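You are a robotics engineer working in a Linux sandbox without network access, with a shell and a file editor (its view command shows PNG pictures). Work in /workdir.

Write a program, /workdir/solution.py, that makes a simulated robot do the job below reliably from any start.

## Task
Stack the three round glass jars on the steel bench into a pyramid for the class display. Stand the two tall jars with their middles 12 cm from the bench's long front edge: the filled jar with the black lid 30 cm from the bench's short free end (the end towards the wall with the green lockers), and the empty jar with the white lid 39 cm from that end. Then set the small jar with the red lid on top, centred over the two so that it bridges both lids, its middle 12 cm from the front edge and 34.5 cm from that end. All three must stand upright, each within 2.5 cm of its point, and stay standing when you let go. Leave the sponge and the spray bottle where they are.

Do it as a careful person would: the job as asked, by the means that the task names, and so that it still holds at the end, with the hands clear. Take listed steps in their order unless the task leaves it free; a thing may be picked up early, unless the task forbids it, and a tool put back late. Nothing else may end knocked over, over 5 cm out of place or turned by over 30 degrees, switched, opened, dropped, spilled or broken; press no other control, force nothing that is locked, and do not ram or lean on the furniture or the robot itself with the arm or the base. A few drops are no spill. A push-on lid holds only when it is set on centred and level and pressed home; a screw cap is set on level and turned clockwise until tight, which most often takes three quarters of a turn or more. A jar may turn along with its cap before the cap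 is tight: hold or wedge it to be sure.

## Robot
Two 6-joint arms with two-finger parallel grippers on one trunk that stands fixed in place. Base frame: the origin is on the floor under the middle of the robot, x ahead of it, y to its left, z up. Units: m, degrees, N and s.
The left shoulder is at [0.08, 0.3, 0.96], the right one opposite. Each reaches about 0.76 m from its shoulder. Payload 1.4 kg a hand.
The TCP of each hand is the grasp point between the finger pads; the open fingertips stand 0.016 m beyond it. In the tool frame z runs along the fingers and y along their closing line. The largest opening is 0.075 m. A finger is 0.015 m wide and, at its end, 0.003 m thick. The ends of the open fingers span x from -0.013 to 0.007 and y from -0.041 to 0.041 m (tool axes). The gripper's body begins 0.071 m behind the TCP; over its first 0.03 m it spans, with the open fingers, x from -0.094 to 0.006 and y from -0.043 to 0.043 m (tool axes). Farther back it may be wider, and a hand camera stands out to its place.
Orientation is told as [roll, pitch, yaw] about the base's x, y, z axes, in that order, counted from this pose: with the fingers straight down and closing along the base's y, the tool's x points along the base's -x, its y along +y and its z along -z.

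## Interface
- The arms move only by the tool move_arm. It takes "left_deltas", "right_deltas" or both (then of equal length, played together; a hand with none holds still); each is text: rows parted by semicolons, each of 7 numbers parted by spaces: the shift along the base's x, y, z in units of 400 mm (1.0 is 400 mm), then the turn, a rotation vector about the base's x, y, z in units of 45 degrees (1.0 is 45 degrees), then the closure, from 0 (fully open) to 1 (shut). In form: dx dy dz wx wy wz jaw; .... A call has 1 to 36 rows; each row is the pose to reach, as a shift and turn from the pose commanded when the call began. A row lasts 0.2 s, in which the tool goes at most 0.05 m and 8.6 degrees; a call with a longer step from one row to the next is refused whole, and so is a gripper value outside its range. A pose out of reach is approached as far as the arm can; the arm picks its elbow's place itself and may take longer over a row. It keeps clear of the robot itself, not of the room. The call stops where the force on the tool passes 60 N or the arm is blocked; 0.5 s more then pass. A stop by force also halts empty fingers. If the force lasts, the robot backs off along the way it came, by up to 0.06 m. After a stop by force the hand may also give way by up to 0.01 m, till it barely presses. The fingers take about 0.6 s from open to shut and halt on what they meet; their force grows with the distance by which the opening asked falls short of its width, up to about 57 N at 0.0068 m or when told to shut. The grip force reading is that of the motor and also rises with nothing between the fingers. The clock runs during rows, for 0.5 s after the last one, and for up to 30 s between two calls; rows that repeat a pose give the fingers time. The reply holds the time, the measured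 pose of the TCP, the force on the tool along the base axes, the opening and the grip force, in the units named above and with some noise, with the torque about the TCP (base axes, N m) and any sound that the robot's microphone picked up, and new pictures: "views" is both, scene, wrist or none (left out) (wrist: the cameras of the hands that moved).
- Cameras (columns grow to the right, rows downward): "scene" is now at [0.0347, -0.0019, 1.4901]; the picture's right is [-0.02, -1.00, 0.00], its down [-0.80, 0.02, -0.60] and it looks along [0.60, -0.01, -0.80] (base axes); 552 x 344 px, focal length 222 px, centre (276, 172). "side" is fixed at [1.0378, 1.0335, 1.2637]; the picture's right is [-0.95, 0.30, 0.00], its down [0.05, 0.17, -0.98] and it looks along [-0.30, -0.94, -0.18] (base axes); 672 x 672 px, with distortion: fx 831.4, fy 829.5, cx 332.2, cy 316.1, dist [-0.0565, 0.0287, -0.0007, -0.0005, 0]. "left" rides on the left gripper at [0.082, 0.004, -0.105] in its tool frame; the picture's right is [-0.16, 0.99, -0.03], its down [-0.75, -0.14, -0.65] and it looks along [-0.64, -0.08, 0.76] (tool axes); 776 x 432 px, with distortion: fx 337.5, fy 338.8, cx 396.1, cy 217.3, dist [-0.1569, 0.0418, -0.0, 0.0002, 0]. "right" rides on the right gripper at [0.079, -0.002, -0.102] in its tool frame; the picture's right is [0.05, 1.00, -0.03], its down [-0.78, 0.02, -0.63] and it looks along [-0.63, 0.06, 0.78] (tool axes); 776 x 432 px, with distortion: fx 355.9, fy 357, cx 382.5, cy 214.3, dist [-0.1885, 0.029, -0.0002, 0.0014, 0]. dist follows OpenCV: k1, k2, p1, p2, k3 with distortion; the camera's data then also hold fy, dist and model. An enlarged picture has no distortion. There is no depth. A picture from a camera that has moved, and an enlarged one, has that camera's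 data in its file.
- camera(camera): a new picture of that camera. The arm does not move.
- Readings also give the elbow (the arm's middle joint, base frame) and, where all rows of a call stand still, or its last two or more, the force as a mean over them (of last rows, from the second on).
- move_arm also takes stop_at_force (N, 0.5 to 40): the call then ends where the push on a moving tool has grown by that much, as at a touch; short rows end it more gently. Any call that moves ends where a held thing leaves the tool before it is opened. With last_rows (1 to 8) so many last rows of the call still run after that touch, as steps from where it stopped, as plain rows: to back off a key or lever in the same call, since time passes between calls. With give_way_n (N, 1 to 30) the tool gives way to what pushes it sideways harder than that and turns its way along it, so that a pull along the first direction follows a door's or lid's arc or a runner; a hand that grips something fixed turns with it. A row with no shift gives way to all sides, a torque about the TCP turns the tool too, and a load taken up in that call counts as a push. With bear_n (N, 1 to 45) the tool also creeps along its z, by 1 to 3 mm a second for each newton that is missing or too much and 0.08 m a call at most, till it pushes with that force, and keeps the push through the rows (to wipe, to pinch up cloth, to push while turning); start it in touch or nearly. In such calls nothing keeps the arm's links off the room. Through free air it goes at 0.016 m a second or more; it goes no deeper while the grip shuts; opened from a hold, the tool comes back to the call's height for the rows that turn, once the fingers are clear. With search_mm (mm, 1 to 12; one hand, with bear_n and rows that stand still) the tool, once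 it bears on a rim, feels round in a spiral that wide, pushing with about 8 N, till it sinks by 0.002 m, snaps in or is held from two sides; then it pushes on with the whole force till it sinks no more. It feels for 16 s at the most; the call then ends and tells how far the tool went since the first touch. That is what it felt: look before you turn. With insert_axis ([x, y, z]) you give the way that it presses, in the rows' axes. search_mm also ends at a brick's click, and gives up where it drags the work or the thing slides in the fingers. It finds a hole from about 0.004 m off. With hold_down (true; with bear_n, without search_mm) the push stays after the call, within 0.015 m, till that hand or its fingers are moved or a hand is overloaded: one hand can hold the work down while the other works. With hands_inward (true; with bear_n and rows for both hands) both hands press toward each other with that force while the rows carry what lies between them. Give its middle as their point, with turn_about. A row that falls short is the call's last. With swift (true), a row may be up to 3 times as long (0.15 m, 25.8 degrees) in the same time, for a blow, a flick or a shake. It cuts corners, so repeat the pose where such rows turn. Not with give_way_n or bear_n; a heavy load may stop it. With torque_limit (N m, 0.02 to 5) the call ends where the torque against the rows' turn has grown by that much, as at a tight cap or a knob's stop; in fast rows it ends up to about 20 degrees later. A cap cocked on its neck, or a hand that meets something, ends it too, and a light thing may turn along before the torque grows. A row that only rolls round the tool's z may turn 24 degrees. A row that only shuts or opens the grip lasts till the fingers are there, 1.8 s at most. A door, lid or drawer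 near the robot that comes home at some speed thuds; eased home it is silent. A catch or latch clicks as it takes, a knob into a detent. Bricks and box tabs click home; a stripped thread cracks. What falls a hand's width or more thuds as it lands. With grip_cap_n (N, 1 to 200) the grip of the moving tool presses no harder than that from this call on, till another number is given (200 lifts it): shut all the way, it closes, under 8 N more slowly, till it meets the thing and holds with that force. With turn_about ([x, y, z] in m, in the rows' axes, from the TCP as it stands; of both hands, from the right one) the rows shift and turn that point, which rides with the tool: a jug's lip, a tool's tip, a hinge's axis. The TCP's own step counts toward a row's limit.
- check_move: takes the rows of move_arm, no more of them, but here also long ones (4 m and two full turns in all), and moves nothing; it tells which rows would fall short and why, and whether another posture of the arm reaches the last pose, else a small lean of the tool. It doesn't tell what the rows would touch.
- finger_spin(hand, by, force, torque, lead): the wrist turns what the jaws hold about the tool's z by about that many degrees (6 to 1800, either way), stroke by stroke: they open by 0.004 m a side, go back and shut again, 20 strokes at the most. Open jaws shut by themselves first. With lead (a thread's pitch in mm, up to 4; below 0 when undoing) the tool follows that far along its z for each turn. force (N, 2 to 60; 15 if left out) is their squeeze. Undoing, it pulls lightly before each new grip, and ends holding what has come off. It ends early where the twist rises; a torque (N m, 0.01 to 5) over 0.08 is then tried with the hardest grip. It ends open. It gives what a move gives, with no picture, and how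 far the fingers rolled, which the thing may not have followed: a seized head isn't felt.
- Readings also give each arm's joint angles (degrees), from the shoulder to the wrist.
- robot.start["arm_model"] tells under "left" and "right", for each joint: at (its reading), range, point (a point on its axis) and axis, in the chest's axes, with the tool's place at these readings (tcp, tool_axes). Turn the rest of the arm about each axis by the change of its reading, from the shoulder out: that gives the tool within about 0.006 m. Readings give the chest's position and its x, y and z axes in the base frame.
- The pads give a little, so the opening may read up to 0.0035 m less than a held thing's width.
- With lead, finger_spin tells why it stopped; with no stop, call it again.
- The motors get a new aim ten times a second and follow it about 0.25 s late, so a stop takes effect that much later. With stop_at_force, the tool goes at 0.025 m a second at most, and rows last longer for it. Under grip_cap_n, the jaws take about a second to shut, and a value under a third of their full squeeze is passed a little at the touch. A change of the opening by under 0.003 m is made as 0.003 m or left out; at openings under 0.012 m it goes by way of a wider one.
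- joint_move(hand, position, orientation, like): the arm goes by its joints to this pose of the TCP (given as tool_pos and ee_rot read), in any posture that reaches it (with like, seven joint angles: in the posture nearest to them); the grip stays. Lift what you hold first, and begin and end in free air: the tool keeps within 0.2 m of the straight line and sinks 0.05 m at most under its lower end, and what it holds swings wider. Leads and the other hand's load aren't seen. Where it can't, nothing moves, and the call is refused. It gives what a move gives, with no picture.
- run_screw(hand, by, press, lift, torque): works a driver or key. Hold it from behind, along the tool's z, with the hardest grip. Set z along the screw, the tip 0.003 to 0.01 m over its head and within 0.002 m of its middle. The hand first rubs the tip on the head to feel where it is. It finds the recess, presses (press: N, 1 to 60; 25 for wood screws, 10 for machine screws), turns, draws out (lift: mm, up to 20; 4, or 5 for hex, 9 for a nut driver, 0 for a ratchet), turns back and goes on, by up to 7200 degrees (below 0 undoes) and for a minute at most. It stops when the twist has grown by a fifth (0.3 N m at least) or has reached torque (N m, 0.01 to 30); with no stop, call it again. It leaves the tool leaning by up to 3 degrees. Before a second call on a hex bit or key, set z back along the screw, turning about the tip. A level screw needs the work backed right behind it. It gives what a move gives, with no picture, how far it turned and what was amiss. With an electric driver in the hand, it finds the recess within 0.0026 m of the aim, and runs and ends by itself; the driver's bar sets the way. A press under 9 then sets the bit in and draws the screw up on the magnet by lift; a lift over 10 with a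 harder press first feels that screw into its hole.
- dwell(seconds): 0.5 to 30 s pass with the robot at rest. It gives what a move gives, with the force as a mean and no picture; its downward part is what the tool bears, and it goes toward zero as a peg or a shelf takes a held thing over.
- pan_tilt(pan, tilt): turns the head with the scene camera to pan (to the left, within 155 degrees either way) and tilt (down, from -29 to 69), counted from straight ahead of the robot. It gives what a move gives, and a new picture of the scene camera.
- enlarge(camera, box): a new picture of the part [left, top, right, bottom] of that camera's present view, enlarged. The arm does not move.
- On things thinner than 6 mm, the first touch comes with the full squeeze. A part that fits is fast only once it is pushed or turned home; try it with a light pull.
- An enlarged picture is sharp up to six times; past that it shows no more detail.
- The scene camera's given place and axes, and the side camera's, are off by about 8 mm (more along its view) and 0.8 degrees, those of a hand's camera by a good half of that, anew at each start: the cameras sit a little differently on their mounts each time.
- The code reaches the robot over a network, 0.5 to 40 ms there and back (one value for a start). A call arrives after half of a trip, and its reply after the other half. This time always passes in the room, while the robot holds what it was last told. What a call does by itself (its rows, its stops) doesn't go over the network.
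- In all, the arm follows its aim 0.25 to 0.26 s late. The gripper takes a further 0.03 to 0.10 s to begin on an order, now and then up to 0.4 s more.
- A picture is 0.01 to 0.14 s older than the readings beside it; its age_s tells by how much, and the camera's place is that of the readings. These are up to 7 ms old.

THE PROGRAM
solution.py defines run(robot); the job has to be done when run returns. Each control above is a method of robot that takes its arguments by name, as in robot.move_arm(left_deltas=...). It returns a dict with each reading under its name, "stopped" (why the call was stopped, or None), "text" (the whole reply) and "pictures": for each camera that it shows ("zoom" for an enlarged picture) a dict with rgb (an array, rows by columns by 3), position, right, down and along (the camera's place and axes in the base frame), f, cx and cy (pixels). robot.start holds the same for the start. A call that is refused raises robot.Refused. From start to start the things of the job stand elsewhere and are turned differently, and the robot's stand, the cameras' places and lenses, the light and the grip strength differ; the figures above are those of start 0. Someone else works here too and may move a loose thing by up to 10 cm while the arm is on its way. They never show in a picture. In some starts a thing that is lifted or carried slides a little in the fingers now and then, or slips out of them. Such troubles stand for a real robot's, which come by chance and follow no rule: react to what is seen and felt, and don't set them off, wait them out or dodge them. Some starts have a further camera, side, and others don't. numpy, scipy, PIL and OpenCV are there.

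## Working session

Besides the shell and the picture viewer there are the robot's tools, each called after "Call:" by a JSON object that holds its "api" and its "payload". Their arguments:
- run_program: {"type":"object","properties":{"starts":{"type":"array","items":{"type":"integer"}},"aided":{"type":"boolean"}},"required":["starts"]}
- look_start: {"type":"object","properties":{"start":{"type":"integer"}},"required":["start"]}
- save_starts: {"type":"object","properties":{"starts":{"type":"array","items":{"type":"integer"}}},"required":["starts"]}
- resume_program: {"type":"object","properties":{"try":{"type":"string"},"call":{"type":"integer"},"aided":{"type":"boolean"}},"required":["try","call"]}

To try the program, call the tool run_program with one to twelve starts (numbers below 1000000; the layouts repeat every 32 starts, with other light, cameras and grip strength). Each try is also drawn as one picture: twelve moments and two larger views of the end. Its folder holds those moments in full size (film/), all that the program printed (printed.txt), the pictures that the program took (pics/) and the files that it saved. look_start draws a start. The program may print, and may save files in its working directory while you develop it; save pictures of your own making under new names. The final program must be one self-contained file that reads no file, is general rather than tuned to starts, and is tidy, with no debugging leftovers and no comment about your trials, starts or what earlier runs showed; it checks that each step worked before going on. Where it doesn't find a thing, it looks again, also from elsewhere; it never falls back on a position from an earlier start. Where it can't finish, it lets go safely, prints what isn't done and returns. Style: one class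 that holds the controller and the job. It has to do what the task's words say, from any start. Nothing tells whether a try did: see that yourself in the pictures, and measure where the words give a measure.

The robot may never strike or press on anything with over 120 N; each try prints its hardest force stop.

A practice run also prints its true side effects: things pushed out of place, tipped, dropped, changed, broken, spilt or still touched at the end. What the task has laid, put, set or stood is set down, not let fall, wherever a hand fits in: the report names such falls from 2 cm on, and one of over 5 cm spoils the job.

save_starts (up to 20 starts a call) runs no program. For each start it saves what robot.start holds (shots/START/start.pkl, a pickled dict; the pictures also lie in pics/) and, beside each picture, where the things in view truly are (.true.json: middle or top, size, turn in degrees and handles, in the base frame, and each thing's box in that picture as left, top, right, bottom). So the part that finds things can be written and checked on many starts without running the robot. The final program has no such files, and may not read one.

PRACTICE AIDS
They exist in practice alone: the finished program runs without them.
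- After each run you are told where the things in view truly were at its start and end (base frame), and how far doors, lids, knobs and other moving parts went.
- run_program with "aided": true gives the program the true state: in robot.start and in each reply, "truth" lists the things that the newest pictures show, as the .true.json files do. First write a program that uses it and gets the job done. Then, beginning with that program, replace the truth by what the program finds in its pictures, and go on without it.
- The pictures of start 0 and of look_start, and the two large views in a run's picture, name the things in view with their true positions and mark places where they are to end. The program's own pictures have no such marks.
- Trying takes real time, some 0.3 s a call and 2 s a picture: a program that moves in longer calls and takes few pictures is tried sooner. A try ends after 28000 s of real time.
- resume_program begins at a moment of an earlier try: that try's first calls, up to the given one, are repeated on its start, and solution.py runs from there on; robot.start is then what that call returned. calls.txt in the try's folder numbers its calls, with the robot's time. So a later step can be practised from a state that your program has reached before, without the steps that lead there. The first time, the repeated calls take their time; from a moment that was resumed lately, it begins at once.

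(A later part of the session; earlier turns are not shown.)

Call:
{"api": "run_program", "payload": {"starts": [106]}}

```text
start 106: the program ran to its end; ended at 221 s after 173 calls; force stops 0; side effects: none; picture: runs/028_start106/film.png
truly, at the start (base frame, m): specimen jar middle [0.722, 0.095, 0.959], turned 9.0 degrees; fluid worktop top [0.769, 0.167, 0.903], turned -85.0 degrees; screw-top jar middle [0.7, 0.208, 0.958], turned -1.0 degrees; specimen jar middle [0.541, 0.284, 0.939], turned 101.0 degrees; sponge middle [0.535, -0.147, 0.92]; fluid cupboard left door middle [0.444, 0.367, 0.492], turned to 0.0 degrees (shut 0.0, open 100.0); lid middle [0.7, 0.208, 1.009], turned -1.0 degrees
truly, at the end (base frame, m): specimen jar middle [0.562, -0.006, 0.959], turned 14.0 degrees; fluid worktop top [0.769, 0.167, 0.903], turned -85.0 degrees; screw-top jar middle [0.554, 0.087, 0.958], turned -26.0 degrees; specimen jar middle [0.564, 0.041, 1.052], turned 89.0 degrees; fluid pump outlet valve middle [0.581, 0.676, 1.127], turned to -0.0 degrees (shut 0.0, open 90.0)
truly, parts that move: fluid cupboard left door turns from 0 (shut) to 100 (open) degrees: 0 at the start, 0 to 0 on the way, 0 at the end; fluid pump outlet valve turns from 0 (shut) to 90 (open) degrees: -0 at the start, -0 to -0 on the way, -0 at the end; second disinfectant bottle trigger turns from 0 (shut) to 20 (open) degrees: -0 at the start, -0 to -0 on the way, -0 at the end
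The pyramid stands.
```

```bash
cd /workdir && cat dev/check.py; cat dev/sum.sh; cat build.sh; head -40 dev/replay.py; ls runs | sed 's/.*start//' | sort -n | uniq | tr '\n' ' '
```

```text
import sys,json,glob,numpy as np
out=[]
for l in sys.stdin:
    s,*v=map(int,l.split());P=np.reshape(v,(3,2))/1e3
    t=[t for f in glob.glob(f'/workdir/shots/{s%32}/pics/*.true.json') for d in [json.load(open(f))] for t in (d if isinstance(d,list) else d.get('things',d)) if t['name']=='fluid worktop'][0]
    a=np.radians(t['yaw']+180);A=np.array([[np.cos(a),np.sin(a)],[np.sin(a),-np.cos(a)]]);k=t['size'][0]/.9
    B=(P-t['top'][:2])@A.T+np.array(t['size'])/2+[0,.01*k];W=np.array([[.3,.12],[.39,.12],[.345,.12]])
    out.append(f"{s} k{k:.3f} words {1e3*np.linalg.norm(B-W,axis=1).max():.0f} marks {1e3*np.linalg.norm(B-(W+[0,.005])*k,axis=1).max():.0f} red {1e3*np.linalg.norm(B[2]-B[:2].mean(0)):.0f}")
print('\n'.join(' | '.join(out[i:i+3]) for i in range(0,len(out),3)))
#!/usr/bin/env python3
import sys,re,os
for d in sys.argv[1:]:
    out=[];last={}
    for l in open(d+'/dbg.txt'):
        c=l.split()[0] if l.split() else ''
        if 'SURVEY' in l:
            now={n[0]:p for n,p in re.findall(r'(black|red|white) (\S+(?: LYING \S+)?)',l)}
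            ch=' '.join(n+now.get(n,' MISSING') for n in 'bwr' if now.get(n)!=last.get(n));last=now
            out.append(f"[{ch}{'' if 'clutter 3' in l else ' '+l[l.index('clutter'):].strip()}]")
        elif 'CARRY' in l:
            g=re.search(r'CARRY (.)\S+ to (\S+) (.)\S+ cost (\S+) dip (\d+)',l);out.append(f"{c}:{g[1]}>{g[2]} {g[3].upper()} c{g[4]} d{g[5]}")
        elif 'LOST' in l: out.append(f"{c}:LOST{l.split()[2]}")
        elif 'TOUCH' in l: out.append('T'+l.split()[3]+('' if float(l.split()[2])>.4 else '('+l.split()[2]+')'))
        elif 'ASKEW' in l or re.search(r'slippage -?([3-9]|[1-9][0-9])\.',l): out.append(c+':slid '+' '.join(l.split()[2:]))
        elif 'left the tool' in l: out.append(c+':SLIP z'+re.search(r' z (\S+)',l)[1])
        elif re.search('stopped|RESET|OTHERS|Error',l): out.append(c+':'+l[re.search('stopped|RESET|OTHERS|[A-Za-z]*Error',l).start():].strip()[:70])
    print('==',d[5:].replace('start',''),' '.join(out[:int(os.environ.get('N',50))]))
#!/bin/bash
cd /workdir; cat src/*.py > solution.py; [ "$1" = clean ] || cat dev/debug_tail.py >> solution.py; python3 -c "import solution"
import sys,re,json,itertools;sys.path.insert(0,'dev')
from fits import *
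def rd(f):
    v=json.load(open(f[:-3]+'json'));v['rgb']=cv2.imread(f)[...,::-1].copy();return m.analyse(v)
for R in sys.argv[1:]:
    L=[l.split()[3] for l in open(R+'/calls.txt')];F=[f for f in sorted(glob.glob(R+'/pics/*.png')) if '/000_' not in f]
    P=dict(zip([i for i,c in enumerate(L) if c!='move_arm'],F));S=[i for i,c in enumerate(L) if c=='pan_tilt']
    m.size=1;m.corner=None;m.tops={};m.bench_z=.88;out=[];last={};prev=None
    for i in S:
        j=i+1
        while j<len(L) and L[j]=='enlarge': j+=1
        Z=[rd(P[k]) for k in range(i+1,j)];v=rd(P[i]);tops={}
        for n in JARS:
            best=(0,None)
            for z in Z:
                for st in ((0,1) if n=='red' and m.corner is not None else (0,)):
                    c=m.shifted(z,z['position']+z['along'],[276-z['cx'],172-z['cy']]);h=JARS[n].height/2
                    g=m.at_height(z,c,m.lid_height(n,st)-h)+h*UP;r=m.match_jar(z,n,g,.025,.06 if m.corner is None else .02)
                    if r.score>best[0] and all(apart(r.top,t)>.03 for t in tops.values()): best=(r.score,r.top if m.corner is None else m.at_height(z,r.top,m.lid_height(n,st)))
            tops[n]=best[1]
        m.tops=tops
        if m.corner is None: m.find_bench(v)
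        if prev is not None:
            seq=''.join(c[0] for c in L[prev:i]);a,_,b=seq.partition('e')
            out.append(f"<{a.count('c')}looks "+''.join(k+str(len(list(g))) for k,g in itertools.groupby(_+b))+'>')
        out.append('['+' '.join(n[0]+'%.0f,%.0f'%tuple(m.on_bench(t)*1e3)+'^'*int(m.stacked(n,t)) for n,t in m.tops.items() if n not in last or apart(t,last[n])>.003)+']');last=dict(m.tops);prev=j
    print(R[5:],' '.join(out),flush=True)
0 1 2 3 4 5 6 7 8 9 10 11 12 13 14 15 16 17 18 19 20 21 22 23 24 25 26 27 28 29 30 31 34 37 43 75 96 97 98 99 100 101 102 103 104 105 106 107 108 109 110 111 112 113 114 115 128 132 138 139 141 142 143 170 
```

View /workdir/runs/028_start106/film.png

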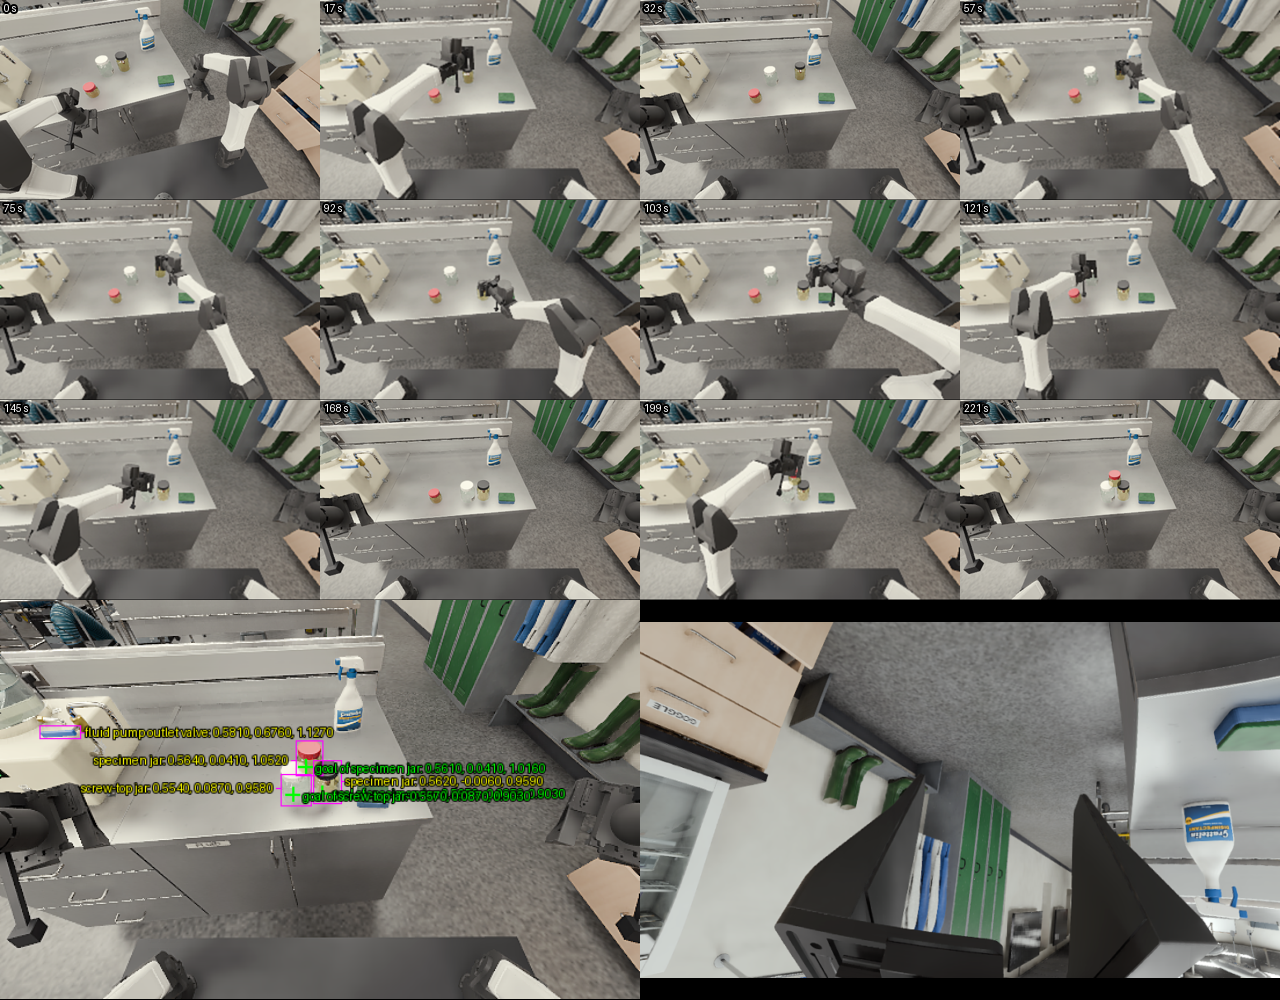

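```bash
cd /workdir && echo "106 562 -6 554 87 564 41" | python dev/check.py; timeout 500 python dev/replay.py runs/028_start106; ls runs | tail -5; cat runs/028_start106/calls.txt | head -5
```

```text
106 k1.017 words 12 marks 4 red 6
028_start106 [b388,288 w501,277 r591,128] <3looks > [b303,314] <8looks e1m16c1m7e1m7> [b303,124] <7looks e1m7c1m7e1m9e1m7> [w397,123] <6looks e1m6c1m2c1m6e2m7> [r350,129^]
026_start28
026_start29
026_start30
026_start31
028_start106
1 2.0 s move_arm
2 3.9 s move_arm
3 6.0 s move_arm
4 7.9 s move_arm
5 9.1 s pan_tilt
```

Call:
{"api": "run_program", "payload": {"starts": [57,89,56,54,33,35,36,39,40,48,50,51]}}

```text
start 57: the program ran to its end; ended at 552 s after 443 calls; force stops 0; side effects: none; picture: runs/029_start57/film.png
truly, at the start (base frame, m): specimen jar middle [0.794, -0.064, 0.958], turned 178.0 degrees; fluid worktop top [0.826, 0.053, 0.902], turned -85.0 degrees; screw-top jar middle [0.798, 0.082, 0.956], turned -89.0 degrees; specimen jar middle [0.625, 0.141, 0.937], turned 2.0 degrees; sponge middle [0.615, -0.283, 0.918]; wetting fluid bottle middle [0.61, 0.339, 0.615], turned -88.0 degrees; fluid cupboard left door middle [0.466, 0.251, 0.49], turned to 8.8 degrees (shut 0.0, open 100.0); wetting fluid bottle middle [0.667, 0.177, 0.615], turned -89.0 degrees; fluid cupboard right door middle [0.518, -0.203, 0.49], turned to 5.9 degrees (shut 0.0, open 100.0); fluid pump outlet valve middle [0.638, 0.562, 1.125], turned to -0.0 degrees (shut 0.0, open 90.0); fluid pump switch middle [0.551, 0.712, 0.977], turned to -24.0 degrees (shut -24.0, open 24.0)
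truly, at the end (base frame, m): specimen jar middle [0.615, -0.115, 0.958], turned 178.0 degrees; fluid worktop top [0.826, 0.053, 0.902], turned -85.0 degrees; screw-top jar middle [0.601, -0.018, 0.956], turned -98.0 degrees; specimen jar middle [0.601, -0.068, 1.05], turned -8.0 degrees; fluid pump outlet valve middle [0.638, 0.562, 1.125], turned to -0.0 degrees (shut 0.0, open 90.0); sponge middle [0.615, -0.283, 0.918]
truly, parts that move: fluid cupboard left door turns from 0 (shut) to 100 (open) degrees: 8.8 at the start, 8.8 to 8.8 on the way, 8.8 at the end; fluid cupboard right door turns from 0 (shut) to 100 (open) degrees: 5.9 at the start, 5.9 to 5.9 on the way, 5.9 at the end; fluid pump outlet valve turns from 0 (shut) to 90 (open) degrees: -0 at the start, -0 to -0 on the way, -0 at the end; fluid pump switch turns from -24 (shut) to 24 (open) degrees: -24 at the start, -24 to -24 on the way, -24 at the end; second disinfectant bottle trigger turns from 0 (shut) to 20 (open) degrees: -0 at the start, -0 to -0 on the way, -0 at the end
The pyramid stands.

start 89: the program ran to its end; ended at 679 s after 497 calls; force stops 0; side effects: none; picture: runs/029_start89/film.png
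truly, at the start (base frame, m): specimen jar middle [0.794, -0.064, 0.958], turned 178.0 degrees; fluid worktop top [0.826, 0.053, 0.902], turned -85.0 degrees; screw-top jar middle [0.798, 0.082, 0.956], turned -89.0 degrees; specimen jar middle [0.625, 0.141, 0.937], turned 2.0 degrees; sponge middle [0.615, -0.283, 0.918]; wetting fluid bottle middle [0.61, 0.339, 0.615], turned -88.0 degrees; fluid cupboard left door middle [0.466, 0.251, 0.49], turned to 8.8 degrees (shut 0.0, open 100.0); wetting fluid bottle middle [0.667, 0.177, 0.615], turned -89.0 degrees; fluid cupboard right door middle [0.518, -0.203, 0.49], turned to 5.9 degrees (shut 0.0, open 100.0); fluid pump outlet valve middle [0.638, 0.562, 1.125], turned to -0.0 degrees (shut 0.0, open 90.0)
truly, at the end (base frame, m): specimen jar middle [0.615, -0.116, 0.958], turned 178.0 degrees; fluid worktop top [0.826, 0.053, 0.902], turned -85.0 degrees; screw-top jar middle [0.614, -0.033, 0.956], turned -96.0 degrees; specimen jar middle [0.609, -0.077, 1.05], turned 28.0 degrees; fluid pump outlet valve middle [0.638, 0.562, 1.125], turned to -0.0 degrees (shut 0.0, open 90.0); sponge middle [0.615, -0.283, 0.918]
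truly, parts that move: fluid cupboard left door turns from 0 (shut) to 100 (open) degrees: 8.8 at the start, 8.8 to 8.8 on the way, 8.8 at the end; fluid cupboard right door turns from 0 (shut) to 100 (open) degrees: 5.9 at the start, 5.9 to 5.9 on the way, 5.9 at the end; fluid pump outlet valve turns from 0 (shut) to 90 (open) degrees: -0 at the start, -0 to -0 on the way, -0 at the end; second disinfectant bottle trigger turns from 0 (shut) to 20 (open) degrees: -0 at the start, -0 to -0 on the way, -0 at the end; fluid pump switch turns from -24 (shut) to 24 (open) degrees: -24 at the start, -24 to -24 on the way, -24 at the end
The pyramid stands.

start 56: the program ran to its end; ended at 266 s after 209 calls; force stops 0; side effects: none; picture: runs/029_start56/film.png
truly, at the start (base frame, m): specimen jar middle [0.646, -0.17, 0.931], turned -129.0 degrees; fluid worktop top [0.786, -0.09, 0.876], turned -129.0 degrees; screw-top jar middle [0.736, -0.06, 0.93], turned -118.0 degrees; specimen jar middle [0.706, 0.071, 0.911], turned 42.0 degrees; sponge middle [0.438, -0.238, 0.893]; disinfectant bottle middle [0.64, -0.331, 1.011], turned -140.0 degrees; second disinfectant bottle trigger middle [0.668, -0.308, 1.102], turned to -0.0 degrees (shut 0.0, open 20.0)
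truly, at the end (base frame, m): specimen jar middle [0.52, -0.067, 0.931], turned -122.0 degrees; fluid worktop top [0.786, -0.09, 0.876], turned -129.0 degrees; screw-top jar middle [0.574, 0.003, 0.93], turned -87.0 degrees; specimen jar middle [0.542, -0.032, 1.022], turned 34.0 degrees; sponge middle [0.438, -0.238, 0.893]; disinfectant bottle middle [0.64, -0.331, 1.011], turned -140.0 degrees; second disinfectant bottle trigger middle [0.668, -0.308, 1.102], turned to -0.0 degrees (shut 0.0, open 20.0)
truly, parts that move: second disinfectant bottle trigger turns from 0 (shut) to 20 (open) degrees: -0 at the start, -0 to -0 on the way, -0 at the end
The pyramid stands.

start 54: the program ran to its end; ended at 227 s after 186 calls; force stops 0; side effects: none; picture: runs/029_start54/film.png
truly, at the start (base frame, m): specimen jar middle [0.706, -0.106, 0.932], turned 88.0 degrees; fluid worktop top [0.752, 0.019, 0.877], turned -93.0 degrees; screw-top jar middle [0.687, 0.021, 0.931], turned -98.0 degrees; specimen jar middle [0.556, 0.063, 0.912], turned -93.0 degrees; sponge middle [0.5, -0.271, 0.893]; wetting fluid bottle middle [0.594, 0.213, 0.595], turned -120.0 degrees; fluid pump outlet valve middle [0.635, 0.54, 1.097], turned to -0.0 degrees (shut 0.0, open 90.0); lid middle [0.687, 0.021, 0.981], turned -98.0 degrees; fluid cupboard left door middle [0.461, 0.256, 0.472], turned to 0.0 degrees (shut 0.0, open 100.0); phenoxy mix bottle middle [0.562, -0.153, 0.595], turned -88.0 degrees; fluid cupboard right door middle [0.41, -0.191, 0.472], turned to 8.0 degrees (shut 0.0, open 100.0); phenoxy mix bottle middle [0.611, 0.055, 0.595], turned -91.0 degrees
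truly, at the end (base frame, m): specimen jar middle [0.53, -0.113, 0.932], turned 82.0 degrees; fluid worktop top [0.752, 0.019, 0.877], turned -93.0 degrees; screw-top jar middle [0.533, -0.02, 0.931], turned -91.0 degrees; specimen jar middle [0.532, -0.066, 1.023], turned -82.0 degrees; sponge middle [0.5, -0.271, 0.893]; fluid pump outlet valve middle [0.635, 0.54, 1.097], turned to -0.0 degrees (shut 0.0, open 90.0)
truly, parts that move: fluid pump outlet valve turns from 0 (shut) to 90 (open) degrees: -0 at the start, -0 to -0 on the way, -0 at the end; fluid cupboard left door turns from 0 (shut) to 100 (open) degrees: 0 at the start, 0 to 0 on the way, 0 at the end; fluid cupboard right door turns from 0 (shut) to 100 (open) degrees: 8 at the start, 8 to 8 on the way, 8 at the end; second disinfectant bottle trigger turns from 0 (shut) to 20 (open) degrees: -0 at the start, -0 to -0 on the way, -0 at the end
The pyramid stands.

start 33: the program ran to its end; ended at 281 s after 227 calls; force stops 0; side effects: none; picture: runs/029_start33/film.png
truly, at the start (base frame, m): specimen jar middle [0.646, -0.114, 0.952], turned -102.0 degrees; fluid worktop top [0.729, 0.077, 0.896], turned -92.0 degrees; screw-top jar middle [0.658, 0.09, 0.951], turned -92.0 degrees; specimen jar middle [0.536, 0.145, 0.932], turned -112.0 degrees; sponge middle [0.467, -0.237, 0.912]; glycerol bottle middle [0.525, -0.273, 0.609], turned -57.0 degrees; fluid cupboard left door middle [0.433, 0.318, 0.484], turned to 0.0 degrees (shut 0.0, open 100.0); phenoxy mix bottle middle [0.531, -0.097, 0.609], turned -54.0 degrees; wetting fluid bottle middle [0.604, 0.254, 0.609], turned -152.0 degrees; lid middle [0.658, 0.09, 1.002], turned -92.0 degrees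; fluid cupboard right door middle [0.358, -0.139, 0.484], turned to 13.9 degrees (shut 0.0, open 100.0); wetting fluid bottle middle [0.611, 0.416, 0.609], turned -78.0 degrees
truly, at the end (base frame, m): specimen jar middle [0.499, -0.058, 0.952], turned -96.0 degrees; fluid worktop top [0.729, 0.077, 0.896], turned -92.0 degrees; screw-top jar middle [0.504, 0.032, 0.951], turned -122.0 degrees; specimen jar middle [0.498, -0.012, 1.044], turned -118.0 degrees; sponge middle [0.467, -0.237, 0.912]; fluid pump outlet valve middle [0.609, 0.607, 1.12], turned to -0.0 degrees (shut 0.0, open 90.0)
truly, parts that move: fluid cupboard left door turns from 0 (shut) to 100 (open) degrees: 0 at the start, 0 to 0 on the way, 0 at the end; fluid cupboard right door turns from 0 (shut) to 100 (open) degrees: 13.9 at the start, 13.9 to 13.9 on the way, 13.9 at the end; fluid pump outlet valve turns from 0 (shut) to 90 (open) degrees: -0 at the start, -0 to -0 on the way, -0 at the end; second disinfectant bottle trigger turns from 0 (shut) to 20 (open) degrees: -0 at the start, -0 to -0 on the way, -0 at the end
The pyramid stands.

start 35: the program ran to its end; ended at 228 s after 180 calls; force stops 0; side effects: none; picture: runs/029_start35/film.png
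truly, at the start (base frame, m): specimen jar middle [0.66, -0.139, 0.943], turned 99.0 degrees; fluid worktop top [0.72, 0.022, 0.888], turned -92.0 degrees; screw-top jar middle [0.651, 0.035, 0.942], turned -92.0 degrees; specimen jar middle [0.511, 0.127, 0.923], turned 69.0 degrees; sponge middle [0.534, -0.298, 0.904]; fluid cupboard left door middle [0.427, 0.256, 0.483], turned to 0.0 degrees (shut 0.0, open 100.0); fluid cupboard right door middle [0.412, -0.191, 0.483], turned to 0.0 degrees (shut 0.0, open 100.0); fluid pump outlet valve middle [0.597, 0.542, 1.108], turned to -0.0 degrees (shut 0.0, open 90.0); lid middle [0.651, 0.035, 0.992], turned -92.0 degrees; disinfectant bottle middle [0.743, -0.342, 1.023], turned -138.0 degrees
truly, at the end (base frame, m): specimen jar middle [0.496, -0.12, 0.943], turned 98.0 degrees; fluid worktop top [0.72, 0.022, 0.888], turned -92.0 degrees; screw-top jar middle [0.499, -0.027, 0.942], turned -117.0 degrees; specimen jar middle [0.495, -0.075, 1.034], turned 64.0 degrees; fluid pump outlet valve middle [0.597, 0.542, 1.108], turned to -0.0 degrees (shut 0.0, open 90.0); sponge middle [0.534, -0.298, 0.904]; fluid pump switch middle [0.53, 0.699, 0.963], turned to -24.0 degrees (shut -24.0, open 24.0)
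truly, parts that move: fluid cupboard left door turns from 0 (shut) to 100 (open) degrees: 0 at the start, 0 to 0 on the way, 0 at the end; fluid cupboard right door turns from 0 (shut) to 100 (open) degrees: 0 at the start, 0 to 0 on the way, 0 at the end; fluid pump outlet valve turns from 0 (shut) to 90 (open) degrees: -0 at the start, -0 to -0 on the way, -0 at the end; fluid pump switch turns from -24 (shut) to 24 (open) degrees: -24 at the start, -24 to -24 on the way, -24 at the end; second disinfectant bottle trigger turns from 0 (shut) to 20 (open) degrees: -0 at the start, -0 to -0 on the way, -0 at the end
The pyramid stands.

start 36: the program ran to its end; ended at 223 s after 180 calls; force stops 0; side effects: none; picture: runs/029_start36/film.png
truly, at the start (base frame, m): specimen jar middle [0.654, -0.054, 0.933], turned 176.0 degrees; fluid worktop top [0.747, 0.042, 0.878], turned -94.0 degrees; screw-top jar middle [0.696, 0.108, 0.932], turned -84.0 degrees; specimen jar middle [0.573, 0.164, 0.913], turned 122.0 degrees; sponge middle [0.543, -0.25, 0.894]; lid middle [0.696, 0.108, 0.982], turned -84.0 degrees; fluid cupboard left door middle [0.463, 0.288, 0.473], turned to 0.0 degrees (shut 0.0, open 100.0); fluid pump outlet valve middle [0.646, 0.566, 1.098], turned to -0.0 degrees (shut 0.0, open 90.0)
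truly, at the end (base frame, m): specimen jar middle [0.518, -0.094, 0.933], turned -179.0 degrees; fluid worktop top [0.747, 0.042, 0.878], turned -94.0 degrees; screw-top jar middle [0.522, 0.001, 0.932], turned -122.0 degrees; specimen jar middle [0.519, -0.045, 1.024], turned 116.0 degrees; sponge middle [0.543, -0.25, 0.894]; fluid pump outlet valve middle [0.646, 0.566, 1.098], turned to -0.0 degrees (shut 0.0, open 90.0)
truly, parts that move: fluid cupboard left door turns from 0 (shut) to 100 (open) degrees: 0 at the start, 0 to 0 on the way, 0 at the end; fluid pump outlet valve turns from 0 (shut) to 90 (open) degrees: -0 at the start, -0 to -0 on the way, -0 at the end; second disinfectant bottle trigger turns from 0 (shut) to 20 (open) degrees: -0 at the start, -0 to -0 on the way, -0 at the end
The pyramid stands.

start 39: the program ran to its end; ended at 257 s after 207 calls; force stops 0; side effects: none; picture: runs/029_start39/film.png
truly, at the start (base frame, m): specimen jar middle [0.634, -0.002, 0.941], turned 84.0 degrees; fluid worktop top [0.703, 0.13, 0.886], turned -87.0 degrees; screw-top jar middle [0.652, 0.158, 0.94], turned -178.0 degrees; specimen jar middle [0.519, 0.251, 0.921], turned 164.0 degrees; sponge middle [0.576, -0.187, 0.902]; lid middle [0.652, 0.158, 0.99], turned -178.0 degrees; fluid cupboard left door middle [0.392, 0.339, 0.481], turned to 0.0 degrees (shut 0.0, open 100.0)
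truly, at the end (base frame, m): specimen jar middle [0.492, -0.026, 0.941], turned 78.0 degrees; fluid worktop top [0.703, 0.13, 0.886], turned -87.0 degrees; screw-top jar middle [0.488, 0.064, 0.94], turned 175.0 degrees; specimen jar middle [0.492, 0.015, 1.032], turned 153.0 degrees; fluid pump outlet valve middle [0.538, 0.638, 1.106], turned to -0.0 degrees (shut 0.0, open 90.0)
truly, parts that move: fluid cupboard left door turns from 0 (shut) to 100 (open) degrees: 0 at the start, 0 to 0 on the way, 0 at the end; fluid pump outlet valve turns from 0 (shut) to 90 (open) degrees: -0 at the start, -0 to -0 on the way, -0 at the end; second disinfectant bottle trigger turns from 0 (shut) to 20 (open) degrees: -0 at the start, -0 to -0 on the way, -0 at the end
The pyramid stands.

start 40: the program ran to its end; ended at 171 s after 137 calls; force stops 0; side effects: none; picture: runs/029_start40/film.png
truly, at the start (base frame, m): specimen jar middle [0.675, -0.222, 0.943], turned -81.0 degrees; fluid worktop top [0.734, -0.071, 0.888], turned -92.0 degrees; screw-top jar middle [0.665, -0.059, 0.942], turned -92.0 degrees; specimen jar middle [0.529, 0.033, 0.923], turned -52.0 degrees; sponge middle [0.52, -0.371, 0.904]; glycerol bottle middle [0.549, -0.357, 0.606], turned -44.0 degrees; fluid pump switch middle [0.543, 0.606, 0.963], turned to -24.0 degrees (shut -24.0, open 24.0); fluid pump outlet valve middle [0.611, 0.448, 1.108], turned to -0.0 degrees (shut 0.0, open 90.0); fluid cupboard right door middle [0.388, -0.286, 0.483], turned to 9.9 degrees (shut 0.0, open 100.0); phenoxy mix bottle middle [0.605, -0.223, 0.606], turned -72.0 degrees; fluid cupboard left door middle [0.44, 0.162, 0.483], turned to 0.0 degrees (shut 0.0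, open 100.0); lid middle [0.665, -0.059, 0.992], turned -92.0 degrees
truly, at the end (base frame, m): specimen jar middle [0.513, -0.208, 0.943], turned -81.0 degrees; fluid worktop top [0.734, -0.071, 0.888], turned -92.0 degrees; screw-top jar middle [0.519, -0.112, 0.942], turned -103.0 degrees; specimen jar middle [0.516, -0.16, 1.034], turned -58.0 degrees; sponge middle [0.52, -0.371, 0.904]; fluid pump outlet valve middle [0.611, 0.448, 1.108], turned to -0.0 degrees (shut 0.0, open 90.0); fluid pump switch middle [0.543, 0.606, 0.963], turned to -24.0 degrees (shut -24.0, open 24.0); lid middle [0.519, -0.112, 0.992], turned -103.0 degrees
truly, parts that move: fluid pump switch turns from -24 (shut) to 24 (open) degrees: -24 at the start, -24 to -24 on the way, -24 at the end; fluid pump outlet valve turns from 0 (shut) to 90 (open) degrees: -0 at the start, -0 to -0 on the way, -0 at the end; fluid cupboard right door turns from 0 (shut) to 100 (open) degrees: 9.9 at the start, 9.9 to 9.9 on the way, 9.9 at the end; fluid cupboard left door turns from 0 (shut) to 100 (open) degrees: 0 at the start, 0 to 0 on the way, 0 at the end; second disinfectant bottle trigger turns from 0 (shut) to 20 (open) degrees: -0 at the start, -0 to -0 on the way, -0 at the end
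The pyramid stands.

start 48: the program ran to its end; ended at 333 s after 268 calls; force stops 0; side effects: none; picture: runs/029_start48/film.png
truly, at the start (base frame, m): specimen jar middle [0.611, -0.249, 0.937], turned 98.0 degrees; fluid worktop top [0.712, 0.0, 0.882], turned -91.0 degrees; screw-top jar middle [0.642, 0.011, 0.936], turned -91.0 degrees; specimen jar middle [0.52, 0.059, 0.917], turned 119.0 degrees; sponge middle [0.442, -0.304, 0.899]; fluid pump outlet valve middle [0.585, 0.518, 1.102], turned to -0.0 degrees (shut 0.0, open 90.0); fluid cupboard right door middle [0.405, -0.217, 0.478], turned to 0.0 degrees (shut 0.0, open 100.0); fluid cupboard left door middle [0.416, 0.231, 0.478], turned to 0.0 degrees (shut 0.0, open 100.0); fluid pump switch middle [0.516, 0.675, 0.957], turned to -24.0 degrees (shut -24.0, open 24.0)
truly, at the end (base frame, m): specimen jar middle [0.487, -0.143, 0.937], turned 108.0 degrees; fluid worktop top [0.712, 0.0, 0.882], turned -91.0 degrees; screw-top jar middle [0.487, -0.046, 0.936], turned -103.0 degrees; specimen jar middle [0.485, -0.098, 1.028], turned 113.0 degrees; sponge middle [0.442, -0.304, 0.899]; fluid pump outlet valve middle [0.585, 0.518, 1.102], turned to -0.0 degrees (shut 0.0, open 90.0); fluid pump switch middle [0.516, 0.675, 0.957], turned to -24.0 degrees (shut -24.0, open 24.0)
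truly, parts that move: fluid pump outlet valve turns from 0 (shut) to 90 (open) degrees: -0 at the start, -0 to -0 on the way, -0 at the end; fluid cupboard right door turns from 0 (shut) to 100 (open) degrees: 0 at the start, 0 to 0 on the way, 0 at the end; fluid cupboard left door turns from 0 (shut) to 100 (open) degrees: 0 at the start, 0 to 0 on the way, 0 at the end; fluid pump switch turns from -24 (shut) to 24 (open) degrees: -24 at the start, -24 to -24 on the way, -24 at the end; second disinfectant bottle trigger turns from 0 (shut) to 20 (open) degrees: -0 at the start, -0 to -0 on the way, -0 at the end
The pyramid stands.

start 50: the program ran to its end; ended at 203 s after 169 calls; force stops 0; side effects: none; picture: runs/029_start50/film.png
truly, at the start (base frame, m): specimen jar middle [0.67, -0.087, 0.944], turned -89.0 degrees; fluid worktop top [0.727, 0.065, 0.889], turned -89.0 degrees; screw-top jar middle [0.641, 0.082, 0.943], turned -8.0 degrees; specimen jar middle [0.51, 0.126, 0.924], turned 105.0 degrees; sponge middle [0.588, -0.234, 0.905]; lid middle [0.641, 0.082, 0.993], turned -8.0 degrees; fluid cupboard left door middle [0.42, 0.281, 0.484], turned to 0.0 degrees (shut 0.0, open 100.0); fluid cupboard right door middle [0.407, -0.167, 0.484], turned to 6.2 degrees (shut 0.0, open 100.0); glycerol bottle middle [0.63, -0.25, 0.607], turned -106.0 degrees; fluid pump outlet valve middle [0.574, 0.576, 1.109], turned to -0.0 degrees (shut 0.0, open 90.0)
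truly, at the end (base frame, m): specimen jar middle [0.511, -0.083, 0.944], turned -91.0 degrees; fluid worktop top [0.727, 0.065, 0.889], turned -89.0 degrees; screw-top jar middle [0.509, 0.007, 0.943], turned -6.0 degrees; specimen jar middle [0.511, -0.038, 1.035], turned 99.0 degrees; fluid pump outlet valve middle [0.574, 0.576, 1.109], turned to -0.0 degrees (shut 0.0, open 90.0); sponge middle [0.588, -0.234, 0.905]
truly, parts that move: fluid cupboard left door turns from 0 (shut) to 100 (open) degrees: 0 at the start, 0 to 0 on the way, 0 at the end; fluid cupboard right door turns from 0 (shut) to 100 (open) degrees: 6.2 at the start, 6.2 to 6.2 on the way, 6.2 at the end; fluid pump outlet valve turns from 0 (shut) to 90 (open) degrees: -0 at the start, -0 to -0 on the way, -0 at the end; fluid pump switch turns from -24 (shut) to 24 (open) degrees: -24 at the start, -24 to -24 on the way, -24 at the end; second disinfectant bottle trigger turns from 0 (shut) to 20 (open) degrees: -0 at the start, -0 to -0 on the way, -0 at the end
The pyramid stands.

start 51: the program ran to its end; ended at 182 s after 147 calls; force stops 0; side effects: none; picture: runs/029_start51/film.png
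truly, at the start (base frame, m): specimen jar middle [0.675, -0.087, 0.94], turned -179.0 degrees; fluid worktop top [0.723, 0.104, 0.885], turned -84.0 degrees; screw-top jar middle [0.679, 0.177, 0.939], turned 95.0 degrees; specimen jar middle [0.532, 0.187, 0.92], turned -39.0 degrees; sponge middle [0.506, -0.203, 0.902]; lid middle [0.679, 0.177, 0.989], turned 95.0 degrees; fluid cupboard left door middle [0.4, 0.295, 0.481], turned to 0.0 degrees (shut 0.0, open 100.0); fluid pump outlet valve middle [0.529, 0.602, 1.105], turned to -0.0 degrees (shut 0.0, open 90.0); table tag middle [0.385, 0.693, 0.696], turned -83.0 degrees
truly, at the end (base frame, m): specimen jar middle [0.522, -0.07, 0.94], turned -173.0 degrees; fluid worktop top [0.723, 0.104, 0.885], turned -84.0 degrees; screw-top jar middle [0.519, 0.02, 0.939], turned 88.0 degrees; specimen jar middle [0.521, -0.024, 1.031], turned -52.0 degrees; fluid pump outlet valve middle [0.529, 0.602, 1.105], turned to -0.0 degrees (shut 0.0, open 90.0); sponge middle [0.506, -0.203, 0.902]
truly, parts that move: fluid cupboard left door turns from 0 (shut) to 100 (open) degrees: 0 at the start, 0 to 0 on the way, 0 at the end; fluid pump outlet valve turns from 0 (shut) to 90 (open) degrees: -0 at the start, -0 to -0 on the way, -0 at the end; second disinfectant bottle trigger turns from 0 (shut) to 20 (open) degrees: -0 at the start, -0 to -0 on the way, -0 at the end
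The pyramid stands.
```

```bash
cd /workdir && python dev/check.py <<'EOF'
57 615 -115 601 -18 601 -68
89 615 -116 614 -33 609 -77
56 520 -67 574 3 542 -32
54 530 -113 533 -20 532 -66
33 499 -58 504 32 498 -12
35 496 -120 499 -27 495 -75
36 518 -94 522 1 519 -45
39 492 -26 488 64 492 15
40 513 -208 519 -112 516 -160
48 487 -143 487 -46 485 -98
50 511 -83 509 7 511 -38
51 522 -70 519 20 521 -24
EOF
nproc; ls -d runs/029_* | timeout 550 xargs -P 4 -n 1 python dev/replay.py; ls runs/029_start57 runs/029_start57/film
```

```text
57 k1.017 words 17 marks 17 red 7 | 89 k1.017 words 8 marks 10 red 6 | 56 k1.000 words 7 marks 12 red 5
54 k1.000 words 10 marks 10 red 1 | 33 k1.017 words 16 marks 13 red 4 | 35 k1.000 words 3 marks 6 red 3
36 k1.000 words 4 marks 7 red 2 | 39 k1.000 words 6 marks 7 red 4 | 40 k1.000 words 13 marks 12 red 0
48 k1.000 words 11 marks 14 red 4 | 50 k1.000 words 6 marks 7 red 1 | 51 k1.000 words 9 marks 4 red 1
2
029_start36 [b346,252 w509,280 r556,156] <3looks > [b287,256] <6looks e1m16c1m6e1m7> [b298,122] <9looks e1m8c1m7e1m6e1m8> [w392,118] <6looks e1m6c1m2c1m5e1m9e2m7> [r345,119^]
029_start39 [b318,262 w475,288 r575,162] <12looks e1m7c1m6e1m7> [b342,87] <2looks > [] <6looks e1m7c1m6e1m7> [b301,121] <6looks e1m7c1m6e1m9e1m7> [w391,122] <6looks e1m6c1m2c1m6e2m7> [r340,123^]
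029_start35 [b284,285 w457,271 r545,128] <3looks > [b310,233] <6looks e1m9c1m6e1m7> [b298,121] <7looks e1m10c1m6e1m7> [w390,121] <6looks e1m9> [r510,148] <6looks e1m6c1m2c1m6e2m7> [r341,118^]
029_start33 [b254,269 w457,276 r506,152] <6looks e1m13c1m6e1m7> [b302,121] <6looks e1m14> [w416,223] <7looks > [] <6looks e1m11> [w402,156] <6looks e1m7c1m7e1m7> [w391,122] <6looks e1m7c1m4c1m6e2m7> [r345,117^]
029_start40 [b292,282 w454,267 r540,130] <6looks e1m8c1m7e1m7> [b300,121] <6looks e1m7c1m7e1m7> [w393,123] <6looks e1m8c1m2c1m7e2m7> [r347,121^]
029_start50 [b296,281 w465,257 r512,126] <8looks e1m14c1m5e1m7> [b303,120] <8looks e1m9c1m6e1m9e1m7> [w394,119] <7looks e1m6c1m2c1m6e1m9e2m7> [r346,120^]
029_start51 [b266,271 w527,300 r552,158] <6looks e1m12c1m6e1m7> [b299,123] <9looks e1m9c1m7e1m7> [w389,128] <7looks e1m6c1m2c1m6e2m7> [r344,127^]
029_start48 [b198,246 w459,268 r504,146] <3looks > [b127,208] <6looks e1m7c1m7e1m9e1m7> [b302,119] <8looks e1m9> [w410,245] <9looks e1m11> [w398,79] <7looks e1m7c1m6e1m9e1m7> [w395,116] <7looks e1m10> [r486,171] <6looks e1m6c1m2c1m6e2m7> [w398,116 r345,114^]
029_start54 [b316,295 w440,270 r476,140] <7looks e1m7c1m6e1m7> [b302,122] <12looks e1m8c1m6e1m9e1m7> [w391,119] <6looks e1m7> [r483,147] <6looks e1m9c1m3c1m6e2m7> [r347,121^]
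029_start56 [b300,283 w442,284 r524,178] <6looks e1m14c1m6e1m7> [b302,118] <10looks e1m13c1m7e1m7> [w402,215] <6looks e1m8c1m7e1m7> [w389,117] <7looks e1m7c1m2c1m7e1m9e2m7> [r341,111^]
029_start57 [b338,304 w483,322 r557,156] <3looks > [b320,209] <6looks e1m10> [b320,202] <6looks e1m11c1m6e1m8> [b304,121] <7looks e1m8c1m7e1m10e1m7> [r653,187] <18looks e1m11c1m10e1m9e1m9e1m9e1m20> [w403,119] <9looks e1m8c1m7e1m7> [w396,121] <8looks e1m10> [r609,156] <7looks e1m8c1m7e1m7> [r558,121] <9looks e1m6c1m2c1m7e2m7> [w400,117 r349,111^]
029_start89 [b336,298 w479,314 r552,152] <6looks > [] <7looks > [] <7looks e1m14c1m7e1m10e1m7> [b300,119] <6looks e1m8c1m7e1m7> [r652,187] <9looks e1m11c1m10e1m9e1m7> [w388,119] <3looks > [r644,96] <6looks e1m9> [r640,96] <8looks e1m8c1m6e1m7> [r519,102] <6looks e1m8c1m20> [w382,123 r489,112] <7looks e1m9c1m7e1m7> [r542,100] <6looks e1m6c1m20> [r501,108] <6looks e1m7c1m2c1m7e1m9e2m7> [r337,115^]
runs/029_start57:
calls.txt
film
film.png
pics
printed.txt
solution.py

runs/029_start57/film:
00_0s.png
01_33s.png
02_70s.png
03_87s.png
04_115s.png
05_158s.png
06_198s.png
07_273s.png
08_336s.png
09_412s.png
10_546s.png
11_552s.png
```

```bash
cd /workdir && python - <<'EOF'
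import cv2, numpy as np
tiles=[]
for s in (57,89,56,54,33,35,36,39,40,48,50,51):
    im=cv2.imread(f'runs/029_start{s}/film.png')[620:880,130:550].copy()
    cv2.putText(im,str(s),(5,22),0,0.8,(0,0,255),2); tiles.append(im)
cv2.imwrite('dev/ends_029.png',np.vstack([np.hstack(tiles[i:i+3]) for i in range(0,12,3)]))
EOF
```

```text
(no output)
```

View /workdir/dev/ends_029.png

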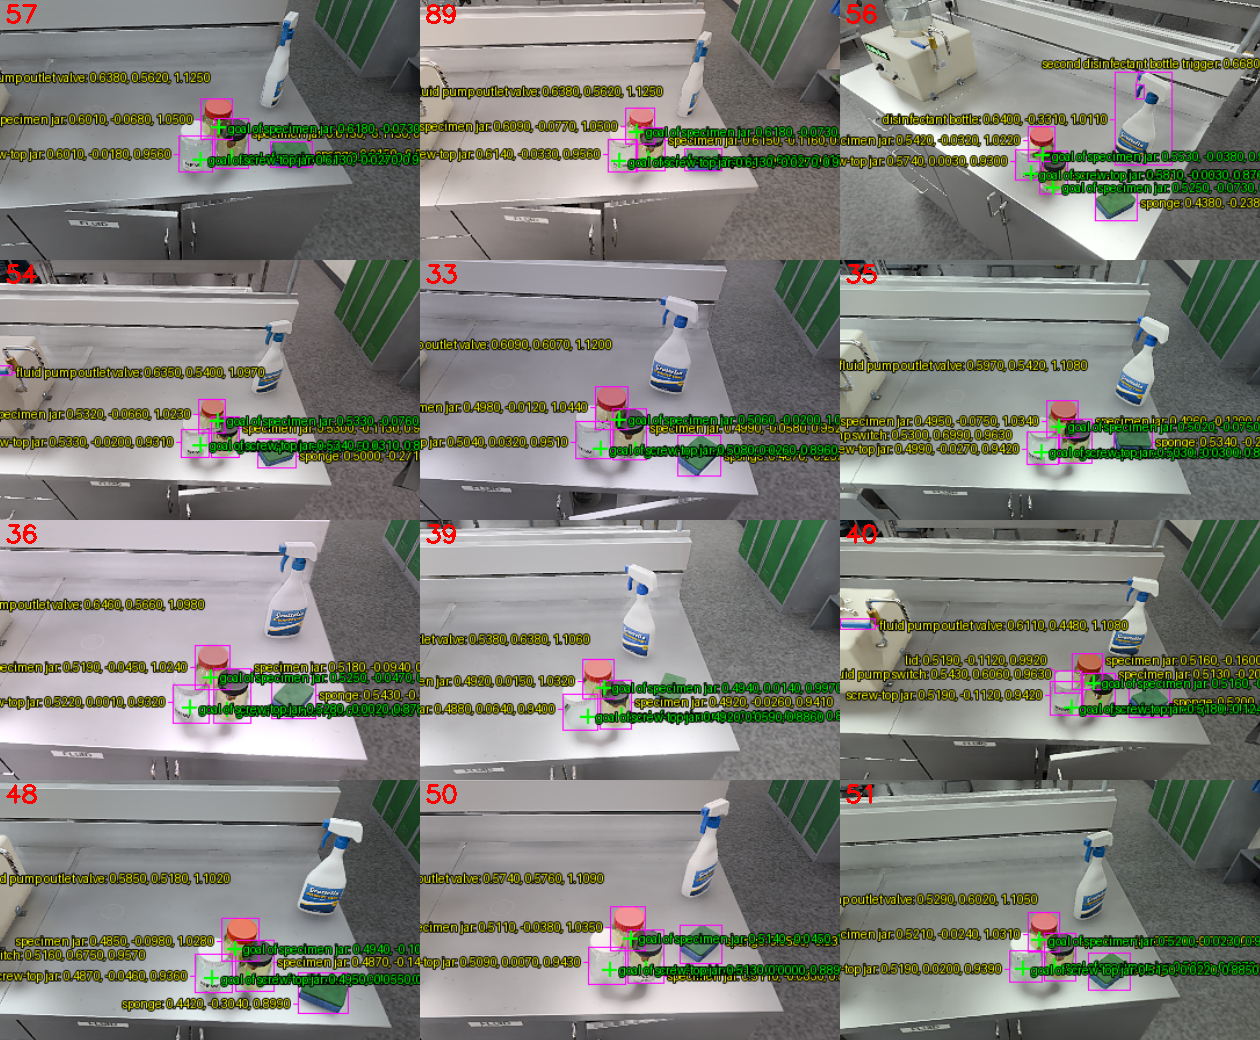

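View /workdir/runs/029_start89/film.png

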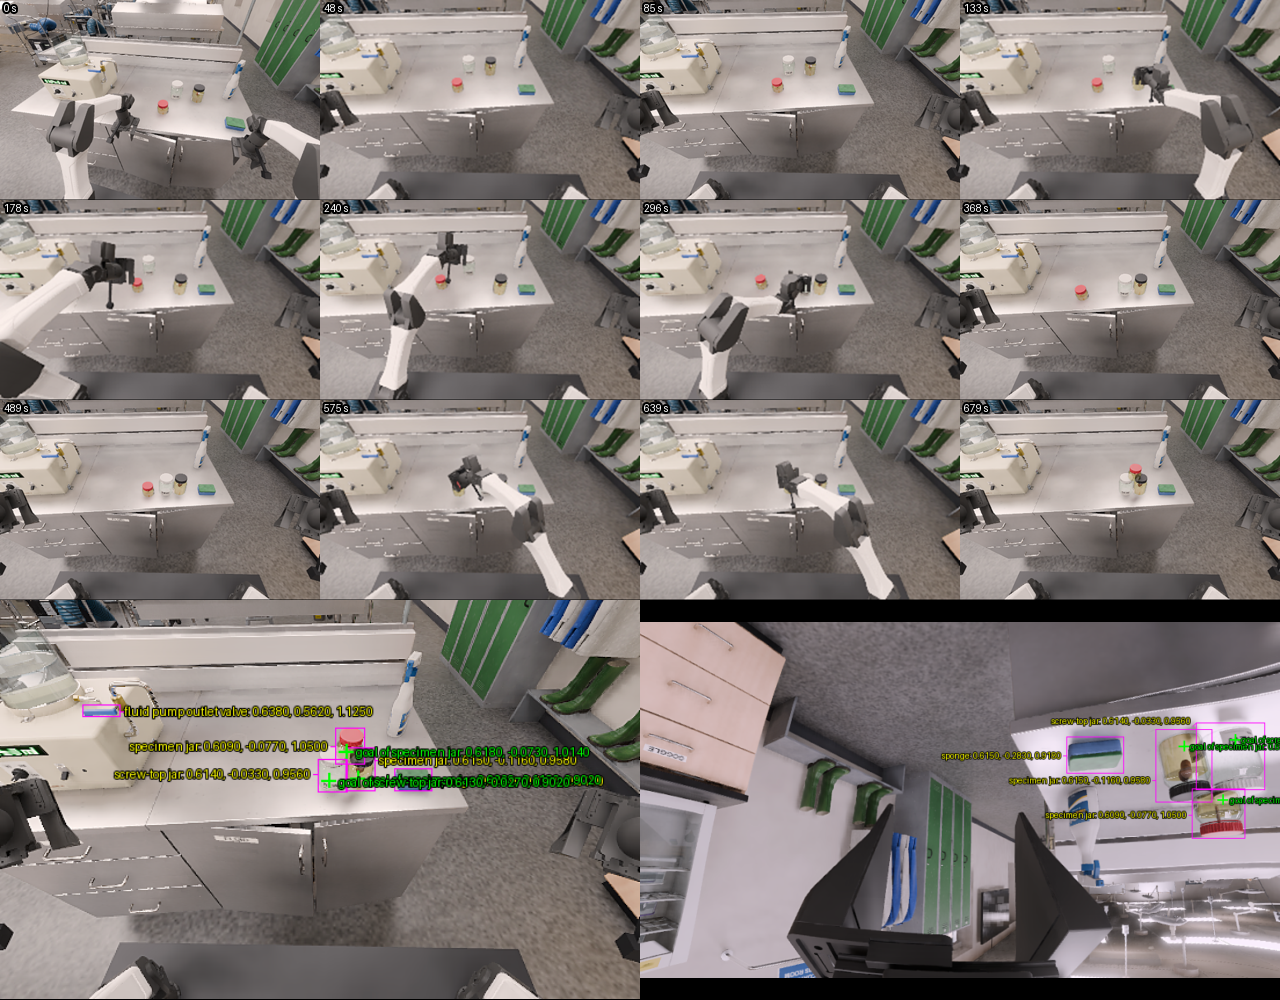

